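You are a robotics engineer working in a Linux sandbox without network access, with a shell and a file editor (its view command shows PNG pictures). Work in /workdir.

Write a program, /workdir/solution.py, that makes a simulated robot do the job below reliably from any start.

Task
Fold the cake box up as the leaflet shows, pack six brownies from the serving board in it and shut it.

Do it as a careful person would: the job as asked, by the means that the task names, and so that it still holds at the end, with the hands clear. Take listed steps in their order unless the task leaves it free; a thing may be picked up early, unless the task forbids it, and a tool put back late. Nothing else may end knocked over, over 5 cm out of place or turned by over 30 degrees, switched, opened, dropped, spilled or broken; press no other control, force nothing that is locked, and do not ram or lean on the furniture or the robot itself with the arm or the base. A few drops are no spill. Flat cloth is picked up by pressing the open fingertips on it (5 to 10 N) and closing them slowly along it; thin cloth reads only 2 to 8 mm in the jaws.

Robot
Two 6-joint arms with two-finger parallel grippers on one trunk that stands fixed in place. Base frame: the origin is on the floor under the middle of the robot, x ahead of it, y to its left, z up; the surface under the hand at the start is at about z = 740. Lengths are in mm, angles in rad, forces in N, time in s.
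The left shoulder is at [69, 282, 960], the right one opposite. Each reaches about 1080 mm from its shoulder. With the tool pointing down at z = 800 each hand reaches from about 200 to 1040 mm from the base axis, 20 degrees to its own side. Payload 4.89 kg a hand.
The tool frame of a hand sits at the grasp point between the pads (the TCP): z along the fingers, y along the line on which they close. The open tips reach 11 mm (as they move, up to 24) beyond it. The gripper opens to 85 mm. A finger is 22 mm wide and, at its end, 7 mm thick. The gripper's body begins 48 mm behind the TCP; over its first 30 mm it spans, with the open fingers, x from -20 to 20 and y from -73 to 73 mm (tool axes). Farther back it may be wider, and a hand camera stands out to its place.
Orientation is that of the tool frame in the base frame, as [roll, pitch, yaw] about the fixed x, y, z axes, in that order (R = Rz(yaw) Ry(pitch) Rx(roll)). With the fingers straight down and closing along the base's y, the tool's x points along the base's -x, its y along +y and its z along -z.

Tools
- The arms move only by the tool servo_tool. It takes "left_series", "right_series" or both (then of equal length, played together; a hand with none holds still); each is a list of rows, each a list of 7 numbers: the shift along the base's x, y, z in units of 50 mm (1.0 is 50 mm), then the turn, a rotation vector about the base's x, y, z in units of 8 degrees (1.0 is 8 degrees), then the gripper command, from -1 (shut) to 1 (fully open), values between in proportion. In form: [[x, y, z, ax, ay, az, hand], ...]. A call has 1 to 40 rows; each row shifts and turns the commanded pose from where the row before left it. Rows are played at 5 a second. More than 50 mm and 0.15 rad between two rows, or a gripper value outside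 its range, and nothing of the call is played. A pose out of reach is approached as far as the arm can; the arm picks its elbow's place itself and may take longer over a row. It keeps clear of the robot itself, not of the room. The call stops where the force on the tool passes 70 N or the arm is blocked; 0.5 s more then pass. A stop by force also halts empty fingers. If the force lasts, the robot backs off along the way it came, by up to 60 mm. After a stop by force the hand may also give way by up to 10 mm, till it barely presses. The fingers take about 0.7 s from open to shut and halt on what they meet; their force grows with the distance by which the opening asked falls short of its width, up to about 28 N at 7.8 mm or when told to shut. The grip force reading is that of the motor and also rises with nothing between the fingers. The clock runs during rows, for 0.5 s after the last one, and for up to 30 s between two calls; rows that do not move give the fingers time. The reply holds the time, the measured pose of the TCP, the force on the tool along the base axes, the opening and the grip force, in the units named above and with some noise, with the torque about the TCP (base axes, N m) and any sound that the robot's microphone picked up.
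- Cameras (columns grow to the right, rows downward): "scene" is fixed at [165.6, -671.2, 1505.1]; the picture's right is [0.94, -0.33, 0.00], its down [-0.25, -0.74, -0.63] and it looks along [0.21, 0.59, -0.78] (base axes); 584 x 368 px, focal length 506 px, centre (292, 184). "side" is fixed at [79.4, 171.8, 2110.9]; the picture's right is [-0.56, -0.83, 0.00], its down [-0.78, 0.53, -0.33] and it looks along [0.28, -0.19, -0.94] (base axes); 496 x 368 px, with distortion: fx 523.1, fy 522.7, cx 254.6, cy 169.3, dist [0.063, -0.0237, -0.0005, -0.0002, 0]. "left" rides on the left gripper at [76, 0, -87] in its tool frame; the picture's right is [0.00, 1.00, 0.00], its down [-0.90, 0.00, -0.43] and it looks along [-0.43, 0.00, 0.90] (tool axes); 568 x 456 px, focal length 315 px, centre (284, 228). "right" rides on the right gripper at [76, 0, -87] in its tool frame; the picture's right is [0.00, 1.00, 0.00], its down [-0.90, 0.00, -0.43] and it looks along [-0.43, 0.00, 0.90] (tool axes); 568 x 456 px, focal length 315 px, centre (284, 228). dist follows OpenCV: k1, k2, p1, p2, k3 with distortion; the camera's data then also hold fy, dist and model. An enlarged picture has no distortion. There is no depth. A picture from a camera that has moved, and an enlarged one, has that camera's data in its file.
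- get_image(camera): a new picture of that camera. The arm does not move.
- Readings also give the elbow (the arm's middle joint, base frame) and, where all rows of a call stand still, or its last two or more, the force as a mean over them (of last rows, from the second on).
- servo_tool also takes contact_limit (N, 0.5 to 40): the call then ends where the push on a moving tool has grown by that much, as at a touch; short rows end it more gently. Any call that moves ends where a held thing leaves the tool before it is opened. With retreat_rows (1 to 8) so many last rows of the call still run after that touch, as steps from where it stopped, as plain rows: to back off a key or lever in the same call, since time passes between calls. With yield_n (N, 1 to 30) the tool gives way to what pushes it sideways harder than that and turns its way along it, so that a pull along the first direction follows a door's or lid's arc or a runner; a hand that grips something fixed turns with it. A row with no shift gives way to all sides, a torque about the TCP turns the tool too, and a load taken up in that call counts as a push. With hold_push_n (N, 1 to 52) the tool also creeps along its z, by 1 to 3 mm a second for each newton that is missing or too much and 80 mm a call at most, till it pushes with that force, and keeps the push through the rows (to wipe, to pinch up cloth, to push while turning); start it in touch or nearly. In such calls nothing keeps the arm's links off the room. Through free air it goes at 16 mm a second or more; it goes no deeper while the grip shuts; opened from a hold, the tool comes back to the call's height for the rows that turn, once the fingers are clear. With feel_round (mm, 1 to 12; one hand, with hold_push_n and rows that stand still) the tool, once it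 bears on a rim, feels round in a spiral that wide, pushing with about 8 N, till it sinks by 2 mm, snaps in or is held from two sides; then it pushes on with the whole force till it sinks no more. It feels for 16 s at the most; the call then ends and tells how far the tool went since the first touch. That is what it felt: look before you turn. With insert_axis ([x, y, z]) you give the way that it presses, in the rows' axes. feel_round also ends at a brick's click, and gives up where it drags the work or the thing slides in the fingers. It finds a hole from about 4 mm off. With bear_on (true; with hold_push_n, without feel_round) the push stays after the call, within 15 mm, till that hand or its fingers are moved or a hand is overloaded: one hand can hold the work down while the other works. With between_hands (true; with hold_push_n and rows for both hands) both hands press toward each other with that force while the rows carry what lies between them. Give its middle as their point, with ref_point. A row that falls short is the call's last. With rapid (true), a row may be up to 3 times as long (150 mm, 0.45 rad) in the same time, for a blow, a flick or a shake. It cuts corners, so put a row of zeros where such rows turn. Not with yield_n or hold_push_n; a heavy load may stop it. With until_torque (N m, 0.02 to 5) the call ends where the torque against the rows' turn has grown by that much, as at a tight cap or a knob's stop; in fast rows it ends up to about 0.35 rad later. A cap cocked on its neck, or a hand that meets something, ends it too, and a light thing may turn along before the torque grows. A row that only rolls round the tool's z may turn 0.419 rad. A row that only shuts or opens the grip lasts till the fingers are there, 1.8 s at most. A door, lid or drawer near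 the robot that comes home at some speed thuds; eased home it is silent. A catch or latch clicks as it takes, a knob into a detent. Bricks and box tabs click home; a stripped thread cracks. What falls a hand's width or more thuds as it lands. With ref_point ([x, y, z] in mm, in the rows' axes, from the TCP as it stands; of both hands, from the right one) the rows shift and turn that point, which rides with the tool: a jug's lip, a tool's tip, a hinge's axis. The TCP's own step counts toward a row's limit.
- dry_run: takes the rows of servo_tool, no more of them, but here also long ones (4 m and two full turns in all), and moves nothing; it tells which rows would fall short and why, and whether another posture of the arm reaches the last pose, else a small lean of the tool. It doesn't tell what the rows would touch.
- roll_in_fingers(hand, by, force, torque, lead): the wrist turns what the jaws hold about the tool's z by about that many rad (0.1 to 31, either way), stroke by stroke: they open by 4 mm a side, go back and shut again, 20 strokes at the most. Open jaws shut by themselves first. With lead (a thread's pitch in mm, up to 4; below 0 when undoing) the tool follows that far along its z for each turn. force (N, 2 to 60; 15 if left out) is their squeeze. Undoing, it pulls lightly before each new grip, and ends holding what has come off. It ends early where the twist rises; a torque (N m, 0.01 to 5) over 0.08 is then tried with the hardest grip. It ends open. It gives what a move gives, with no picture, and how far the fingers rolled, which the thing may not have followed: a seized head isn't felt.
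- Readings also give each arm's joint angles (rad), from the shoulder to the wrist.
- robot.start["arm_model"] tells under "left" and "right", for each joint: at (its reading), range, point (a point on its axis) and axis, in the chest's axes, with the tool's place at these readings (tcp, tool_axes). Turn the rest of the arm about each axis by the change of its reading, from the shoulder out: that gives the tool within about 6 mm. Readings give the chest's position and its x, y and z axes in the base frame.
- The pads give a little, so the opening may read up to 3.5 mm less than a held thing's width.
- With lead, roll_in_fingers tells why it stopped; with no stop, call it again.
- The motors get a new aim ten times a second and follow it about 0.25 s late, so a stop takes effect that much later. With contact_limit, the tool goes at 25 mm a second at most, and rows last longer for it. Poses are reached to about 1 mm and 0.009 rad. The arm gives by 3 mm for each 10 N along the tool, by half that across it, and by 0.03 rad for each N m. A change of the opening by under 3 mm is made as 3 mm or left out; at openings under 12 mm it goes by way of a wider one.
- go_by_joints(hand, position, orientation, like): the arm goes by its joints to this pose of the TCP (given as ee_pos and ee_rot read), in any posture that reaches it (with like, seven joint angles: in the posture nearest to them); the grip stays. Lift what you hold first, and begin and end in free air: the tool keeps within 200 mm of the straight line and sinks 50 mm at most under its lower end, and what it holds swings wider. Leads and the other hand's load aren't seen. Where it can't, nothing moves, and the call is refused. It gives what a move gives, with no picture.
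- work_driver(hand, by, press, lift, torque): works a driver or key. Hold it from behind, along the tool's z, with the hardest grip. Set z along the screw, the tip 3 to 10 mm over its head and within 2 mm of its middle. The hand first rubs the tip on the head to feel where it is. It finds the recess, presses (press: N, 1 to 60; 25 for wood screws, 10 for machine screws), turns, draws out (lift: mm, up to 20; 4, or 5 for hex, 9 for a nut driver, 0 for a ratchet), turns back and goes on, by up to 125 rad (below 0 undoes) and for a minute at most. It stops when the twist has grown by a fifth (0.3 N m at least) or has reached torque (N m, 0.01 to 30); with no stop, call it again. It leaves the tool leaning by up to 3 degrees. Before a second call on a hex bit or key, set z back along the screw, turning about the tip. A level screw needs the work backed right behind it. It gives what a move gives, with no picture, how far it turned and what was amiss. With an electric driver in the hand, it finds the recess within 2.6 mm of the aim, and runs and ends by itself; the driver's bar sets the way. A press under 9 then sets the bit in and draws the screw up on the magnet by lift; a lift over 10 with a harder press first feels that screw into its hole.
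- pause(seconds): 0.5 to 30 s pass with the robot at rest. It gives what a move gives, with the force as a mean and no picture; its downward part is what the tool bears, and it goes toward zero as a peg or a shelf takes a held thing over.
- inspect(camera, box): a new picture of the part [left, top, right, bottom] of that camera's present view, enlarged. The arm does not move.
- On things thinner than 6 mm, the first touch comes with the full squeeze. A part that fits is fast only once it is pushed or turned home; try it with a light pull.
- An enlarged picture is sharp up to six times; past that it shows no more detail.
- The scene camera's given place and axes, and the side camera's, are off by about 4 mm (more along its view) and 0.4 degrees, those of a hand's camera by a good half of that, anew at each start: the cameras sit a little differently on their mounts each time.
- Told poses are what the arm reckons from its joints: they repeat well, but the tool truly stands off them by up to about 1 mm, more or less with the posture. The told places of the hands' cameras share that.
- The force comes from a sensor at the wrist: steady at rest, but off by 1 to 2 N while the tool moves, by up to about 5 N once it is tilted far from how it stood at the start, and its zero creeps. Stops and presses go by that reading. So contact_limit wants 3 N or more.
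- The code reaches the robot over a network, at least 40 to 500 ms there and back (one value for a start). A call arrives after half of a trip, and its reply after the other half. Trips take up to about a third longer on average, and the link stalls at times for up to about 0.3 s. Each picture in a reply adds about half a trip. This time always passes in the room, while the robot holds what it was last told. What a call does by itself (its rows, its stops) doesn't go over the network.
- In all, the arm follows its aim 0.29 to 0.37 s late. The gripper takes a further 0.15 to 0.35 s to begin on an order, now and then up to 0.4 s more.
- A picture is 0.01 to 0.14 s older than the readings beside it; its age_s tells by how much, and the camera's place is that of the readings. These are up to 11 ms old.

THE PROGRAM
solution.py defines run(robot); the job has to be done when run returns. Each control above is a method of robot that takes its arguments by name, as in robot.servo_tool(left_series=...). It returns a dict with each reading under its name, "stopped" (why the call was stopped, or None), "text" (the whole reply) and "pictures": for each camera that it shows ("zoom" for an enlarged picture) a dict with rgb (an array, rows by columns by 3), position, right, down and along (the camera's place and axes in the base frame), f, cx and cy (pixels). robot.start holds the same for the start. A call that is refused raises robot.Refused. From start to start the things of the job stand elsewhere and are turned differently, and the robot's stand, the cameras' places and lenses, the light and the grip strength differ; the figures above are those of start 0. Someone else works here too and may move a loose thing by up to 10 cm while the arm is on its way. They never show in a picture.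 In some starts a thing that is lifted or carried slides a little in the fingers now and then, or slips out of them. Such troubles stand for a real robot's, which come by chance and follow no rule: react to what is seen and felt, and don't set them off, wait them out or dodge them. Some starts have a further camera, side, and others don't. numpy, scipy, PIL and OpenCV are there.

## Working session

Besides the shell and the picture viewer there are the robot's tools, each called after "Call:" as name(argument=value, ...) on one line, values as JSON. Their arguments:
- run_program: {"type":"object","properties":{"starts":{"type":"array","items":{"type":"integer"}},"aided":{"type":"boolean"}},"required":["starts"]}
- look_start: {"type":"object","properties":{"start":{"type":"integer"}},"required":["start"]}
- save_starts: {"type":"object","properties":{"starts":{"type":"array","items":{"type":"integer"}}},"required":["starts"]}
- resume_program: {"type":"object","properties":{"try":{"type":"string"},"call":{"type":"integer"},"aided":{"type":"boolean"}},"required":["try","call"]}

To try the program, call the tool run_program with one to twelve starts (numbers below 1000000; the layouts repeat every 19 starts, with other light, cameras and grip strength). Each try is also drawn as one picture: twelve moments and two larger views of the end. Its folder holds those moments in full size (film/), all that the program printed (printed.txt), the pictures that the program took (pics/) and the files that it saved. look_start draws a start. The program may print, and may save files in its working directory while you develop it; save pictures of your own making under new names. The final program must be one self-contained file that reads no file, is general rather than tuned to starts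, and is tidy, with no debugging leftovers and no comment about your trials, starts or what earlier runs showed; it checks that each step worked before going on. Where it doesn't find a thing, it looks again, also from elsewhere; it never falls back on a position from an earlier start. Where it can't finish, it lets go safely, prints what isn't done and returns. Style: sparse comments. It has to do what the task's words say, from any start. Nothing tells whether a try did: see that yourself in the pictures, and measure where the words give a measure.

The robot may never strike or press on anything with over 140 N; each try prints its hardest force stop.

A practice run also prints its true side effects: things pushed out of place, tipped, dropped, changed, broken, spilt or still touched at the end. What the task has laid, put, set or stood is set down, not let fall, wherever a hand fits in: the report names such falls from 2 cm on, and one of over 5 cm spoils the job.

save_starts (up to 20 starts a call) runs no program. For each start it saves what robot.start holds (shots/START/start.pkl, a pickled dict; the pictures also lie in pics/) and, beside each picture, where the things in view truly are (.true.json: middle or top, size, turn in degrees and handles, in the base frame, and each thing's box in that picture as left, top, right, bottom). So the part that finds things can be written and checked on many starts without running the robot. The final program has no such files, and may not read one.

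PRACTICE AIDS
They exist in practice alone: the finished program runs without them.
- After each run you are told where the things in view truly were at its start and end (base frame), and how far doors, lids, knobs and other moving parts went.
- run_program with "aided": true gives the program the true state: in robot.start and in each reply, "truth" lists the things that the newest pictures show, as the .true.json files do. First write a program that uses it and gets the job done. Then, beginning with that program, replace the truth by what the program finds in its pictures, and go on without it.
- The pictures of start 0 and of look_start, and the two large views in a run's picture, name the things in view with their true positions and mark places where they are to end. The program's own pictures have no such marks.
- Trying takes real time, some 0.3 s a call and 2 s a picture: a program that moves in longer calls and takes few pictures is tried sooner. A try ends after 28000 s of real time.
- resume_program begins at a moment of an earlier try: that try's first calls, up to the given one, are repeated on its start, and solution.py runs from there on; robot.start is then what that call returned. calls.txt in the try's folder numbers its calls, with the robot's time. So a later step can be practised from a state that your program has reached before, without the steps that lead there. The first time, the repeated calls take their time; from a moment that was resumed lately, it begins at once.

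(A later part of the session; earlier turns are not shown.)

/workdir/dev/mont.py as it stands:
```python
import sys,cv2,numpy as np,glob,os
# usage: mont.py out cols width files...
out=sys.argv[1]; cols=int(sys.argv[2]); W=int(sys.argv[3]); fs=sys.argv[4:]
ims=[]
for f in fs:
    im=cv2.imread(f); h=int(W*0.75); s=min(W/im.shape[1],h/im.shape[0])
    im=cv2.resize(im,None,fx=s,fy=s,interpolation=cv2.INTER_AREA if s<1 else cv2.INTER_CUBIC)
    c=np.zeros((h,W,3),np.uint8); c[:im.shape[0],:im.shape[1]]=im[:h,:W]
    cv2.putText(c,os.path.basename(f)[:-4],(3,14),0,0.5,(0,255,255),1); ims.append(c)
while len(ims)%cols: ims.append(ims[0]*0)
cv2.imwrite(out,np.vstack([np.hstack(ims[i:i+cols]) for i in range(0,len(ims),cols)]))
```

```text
truly, at the end (base frame, mm): cake box middle [459.0, -4.0, 741.0], turned -176.0 degrees; brownie middle [411.0, 21.0, 754.0], turned -86.0 degrees; cake box inside top [459.0, -6.0, 743.0], turned -176.0 degrees; brownie middle [456.0, 24.0, 754.0], turned -86.0 degrees; brownie middle [502.0, 27.0, 754.0], turned -86.0 degrees; brownie middle [415.0, -40.0, 754.0], turned -86.0 degrees; brownie middle [460.0, -37.0, 754.0], turned -86.0 degrees; brownie middle [506.0, -34.0, 754.0], turned -86.0 degrees; wafer roll middle [595.0, 485.0, 762.0], turned 0.0 degrees; cake box wall top middle [452.0, 79.0, 781.0], turned to 90.7 degrees (shut 90.0, open 0.0); cake box back wall middle [465.0, -91.0, 761.0], turned to 86.8 degrees (shut 90.0, open 0.0); cake box front wall middle [452.0, 83.0, 761.0], turned to 89.2 degrees (shut 90.0, open 0.0); cake box right back ear middle [406.0, -92.0, 761.0], turned to 89.3 degrees (shut 90.0, open 0.0); cake box left front ear middle [510.0, 84.0, 761.0], turned to 89.5 degrees (shut 90.0, open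 0.0); cake box inner wall middle [452.0, 75.0, 761.0], turned to 88.2 degrees (shut 90.0, open 0.0); cake box lid flap middle [453.0, 71.0, 763.0], turned to 85.2 degrees (shut 90.0, open 0.0)
truly, parts that move: cake box lid flap turns from 90 (shut) to 0 (open) degrees: 0 at the start, 0 to 106.2 on the way, 85.2 at the end; cake box left lid wing turns from 90 (shut) to 0 (open) degrees: 0 at the start, 0 to 172 on the way, 92.8 at the end; cake box lid turns from 90 (shut) to 0 (open) degrees: 0 at the start, -0.7 to 94.1 on the way, 94.1 at the end; cake box left front ear turns from 90 (shut) to 0 (open) degrees: 0 at the start, -13.5 to 153 on the way, 89.5 at the end; cake box right lid wing turns from 90 (shut) to 0 (open) degrees: 0 at the start, 0 to 172 on the way, 93.1 at the end; cake box left back ear turns from 90 (shut) to 0 (open) degrees: 0 at the start, -29.4 to 155.6 on the way, 89.3 at the end; cake box back wall turns from 90 (shut) to 0 (open) degrees: -0 at the start, -0.5 to 90.6 on the way, 86.8 at the end; cake box right back ear turns from 90 (shut) to 0 (open) degrees: 0 at the start, -33.2 to 152.2 on the way, 89.3 at the end
The box is folded, packed with six brownies and shut.

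start 418: the program ran to its end; ended at 1182 s after 441 calls; force stops 0; side effects: none; picture: runs/223_start418/film.png
truly, at the start (base frame, mm): cake box middle [374.0, -56.0, 742.0], turned 175.0 degrees; brownie middle [551.0, 113.0, 759.0], turned -96.0 degrees; cake box inside top [373.0, -57.0, 743.0], turned 175.0 degrees; brownie middle [552.0, 40.0, 759.0], turned -91.0 degrees; brownie middle [551.0, 185.0, 759.0], turned -89.0 degrees; brownie middle [545.0, -175.0, 759.0], turned -90.0 degrees; brownie middle [544.0, -31.0, 759.0], turned -87.0 degrees; brownie middle [544.0, -103.0, 759.0], turned -94.0 degrees; cake box left back ear middle [465.0, -170.0, 742.0], turned to 0.0 degrees (shut 90.0, open 0.0); cake box left lid wing middle [446.0, -273.0, 741.0], turned to 0.0 degrees (shut 90.0, open 0.0); cake box left front ear middle [484.0, 42.0, 742.0], turned to -0.0 degrees (shut 90.0, open 0.0); leaflet middle [737.0, -6.0, 873.0], turned -89.0 degrees; serving board middle [550.0, 5.0, 744.0], turned -92.0 degrees; cake box left side middle [474.0, -65.0, 742.0], turned to -0.0 degrees (shut 90.0, open 0.0); cake box inner wall middle [387.0, 95.0, 742.0], turned to 0.0 degrees (shut 90.0, open 0.0); cake box wall top middle [385.0, 73.0, 742.0], turned to 0.0 degrees (shut 90.0, open 0.0)
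truly, at the end (base frame, mm): cake box middle [354.0, 65.0, 741.0], turned -180.0 degrees; brownie middle [307.0, 94.0, 754.0], turned -89.0 degrees; cake box inside top [354.0, 63.0, 743.0], turned -180.0 degrees; brownie middle [353.0, 94.0, 754.0], turned -90.0 degrees; brownie middle [399.0, 94.0, 754.0], turned -90.0 degrees; brownie middle [308.0, 33.0, 754.0], turned -90.0 degrees; brownie middle [352.0, 34.0, 754.0], turned -90.0 degrees; brownie middle [399.0, 33.0, 754.0], turned -90.0 degrees; snowman head middle [553.0, 413.0, 767.0], turned -90.0 degrees; cake box wall top middle [354.0, 149.0, 780.0], turned to 92.4 degrees (shut 90.0, open 0.0); cake box left front ear middle [411.0, 149.0, 761.0], turned to 89.5 degrees (shut 90.0, open 0.0); snowman body middle [553.0, 463.0, 766.0], turned -90.0 degrees; wafer roll middle [495.0, 485.0, 762.0], turned 0.0 degrees; cake box front wall middle [353.0, 152.0, 761.0], turned to 89.2 degrees (shut 90.0, open 0.0); cake box inner wall middle [354.0, 145.0, 761.0], turned to 86.5 degrees (shut 90.0, open 0.0); cake box lid flap middle [354.0, 140.0, 762.0], turned to 85.2 degrees (shut 90.0, open 0.0)
truly, parts that move: cake box left back ear turns from 90 (shut) to 0 (open) degrees: 0 at the start, -50.7 to 155.7 on the way, 89.2 at the end; cake box left lid wing turns from 90 (shut) to 0 (open) degrees: 0 at the start, 0 to 172 on the way, 94.1 at the end; cake box left front ear turns from 90 (shut) to 0 (open) degrees: -0 at the start, -50.8 to 158.9 on the way, 89.5 at the end; cake box left side turns from 90 (shut) to 0 (open) degrees: -0 at the start, -0 to 152.4 on the way, 89.3 at the end; cake box inner wall turns from 90 (shut) to 0 (open) degrees: 0 at the start, -2.1 to 106 on the way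, 86.5 at the end; cake box wall top turns from 90 (shut) to 0 (open) degrees: 0 at the start, 0 to 105.1 on the way, 92.4 at the end; cake box lid turns from 90 (shut) to 0 (open) degrees: 0.1 at the start, -0.4 to 94.1 on the way, 94.1 at the end; cake box back wall turns from 90 (shut) to 0 (open) degrees: -0.1 at the start, -0.4 to 90.6 on the way, 86.8 at the end
The box is folded, packed with six brownies and shut.
```

```bash
cd /workdir && rm -f /tmp/ends/*; for d in runs/223_start*; do cp $(ls $d/pics/*.png | tail -1) /tmp/ends/$(basename $d).png; done; python dev/mont.py /tmp/ends.png 4 280 /tmp/ends/*.png; cmp solution.py runs/223_start418/solution.py && echo same
```

```text
same
```

View /tmp/ends.png

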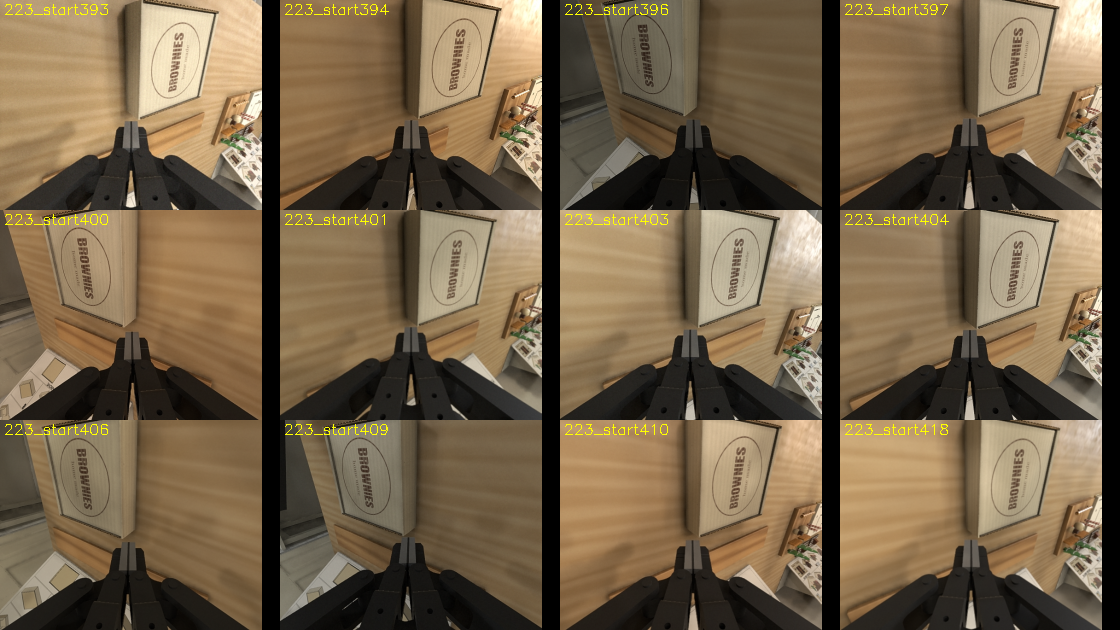

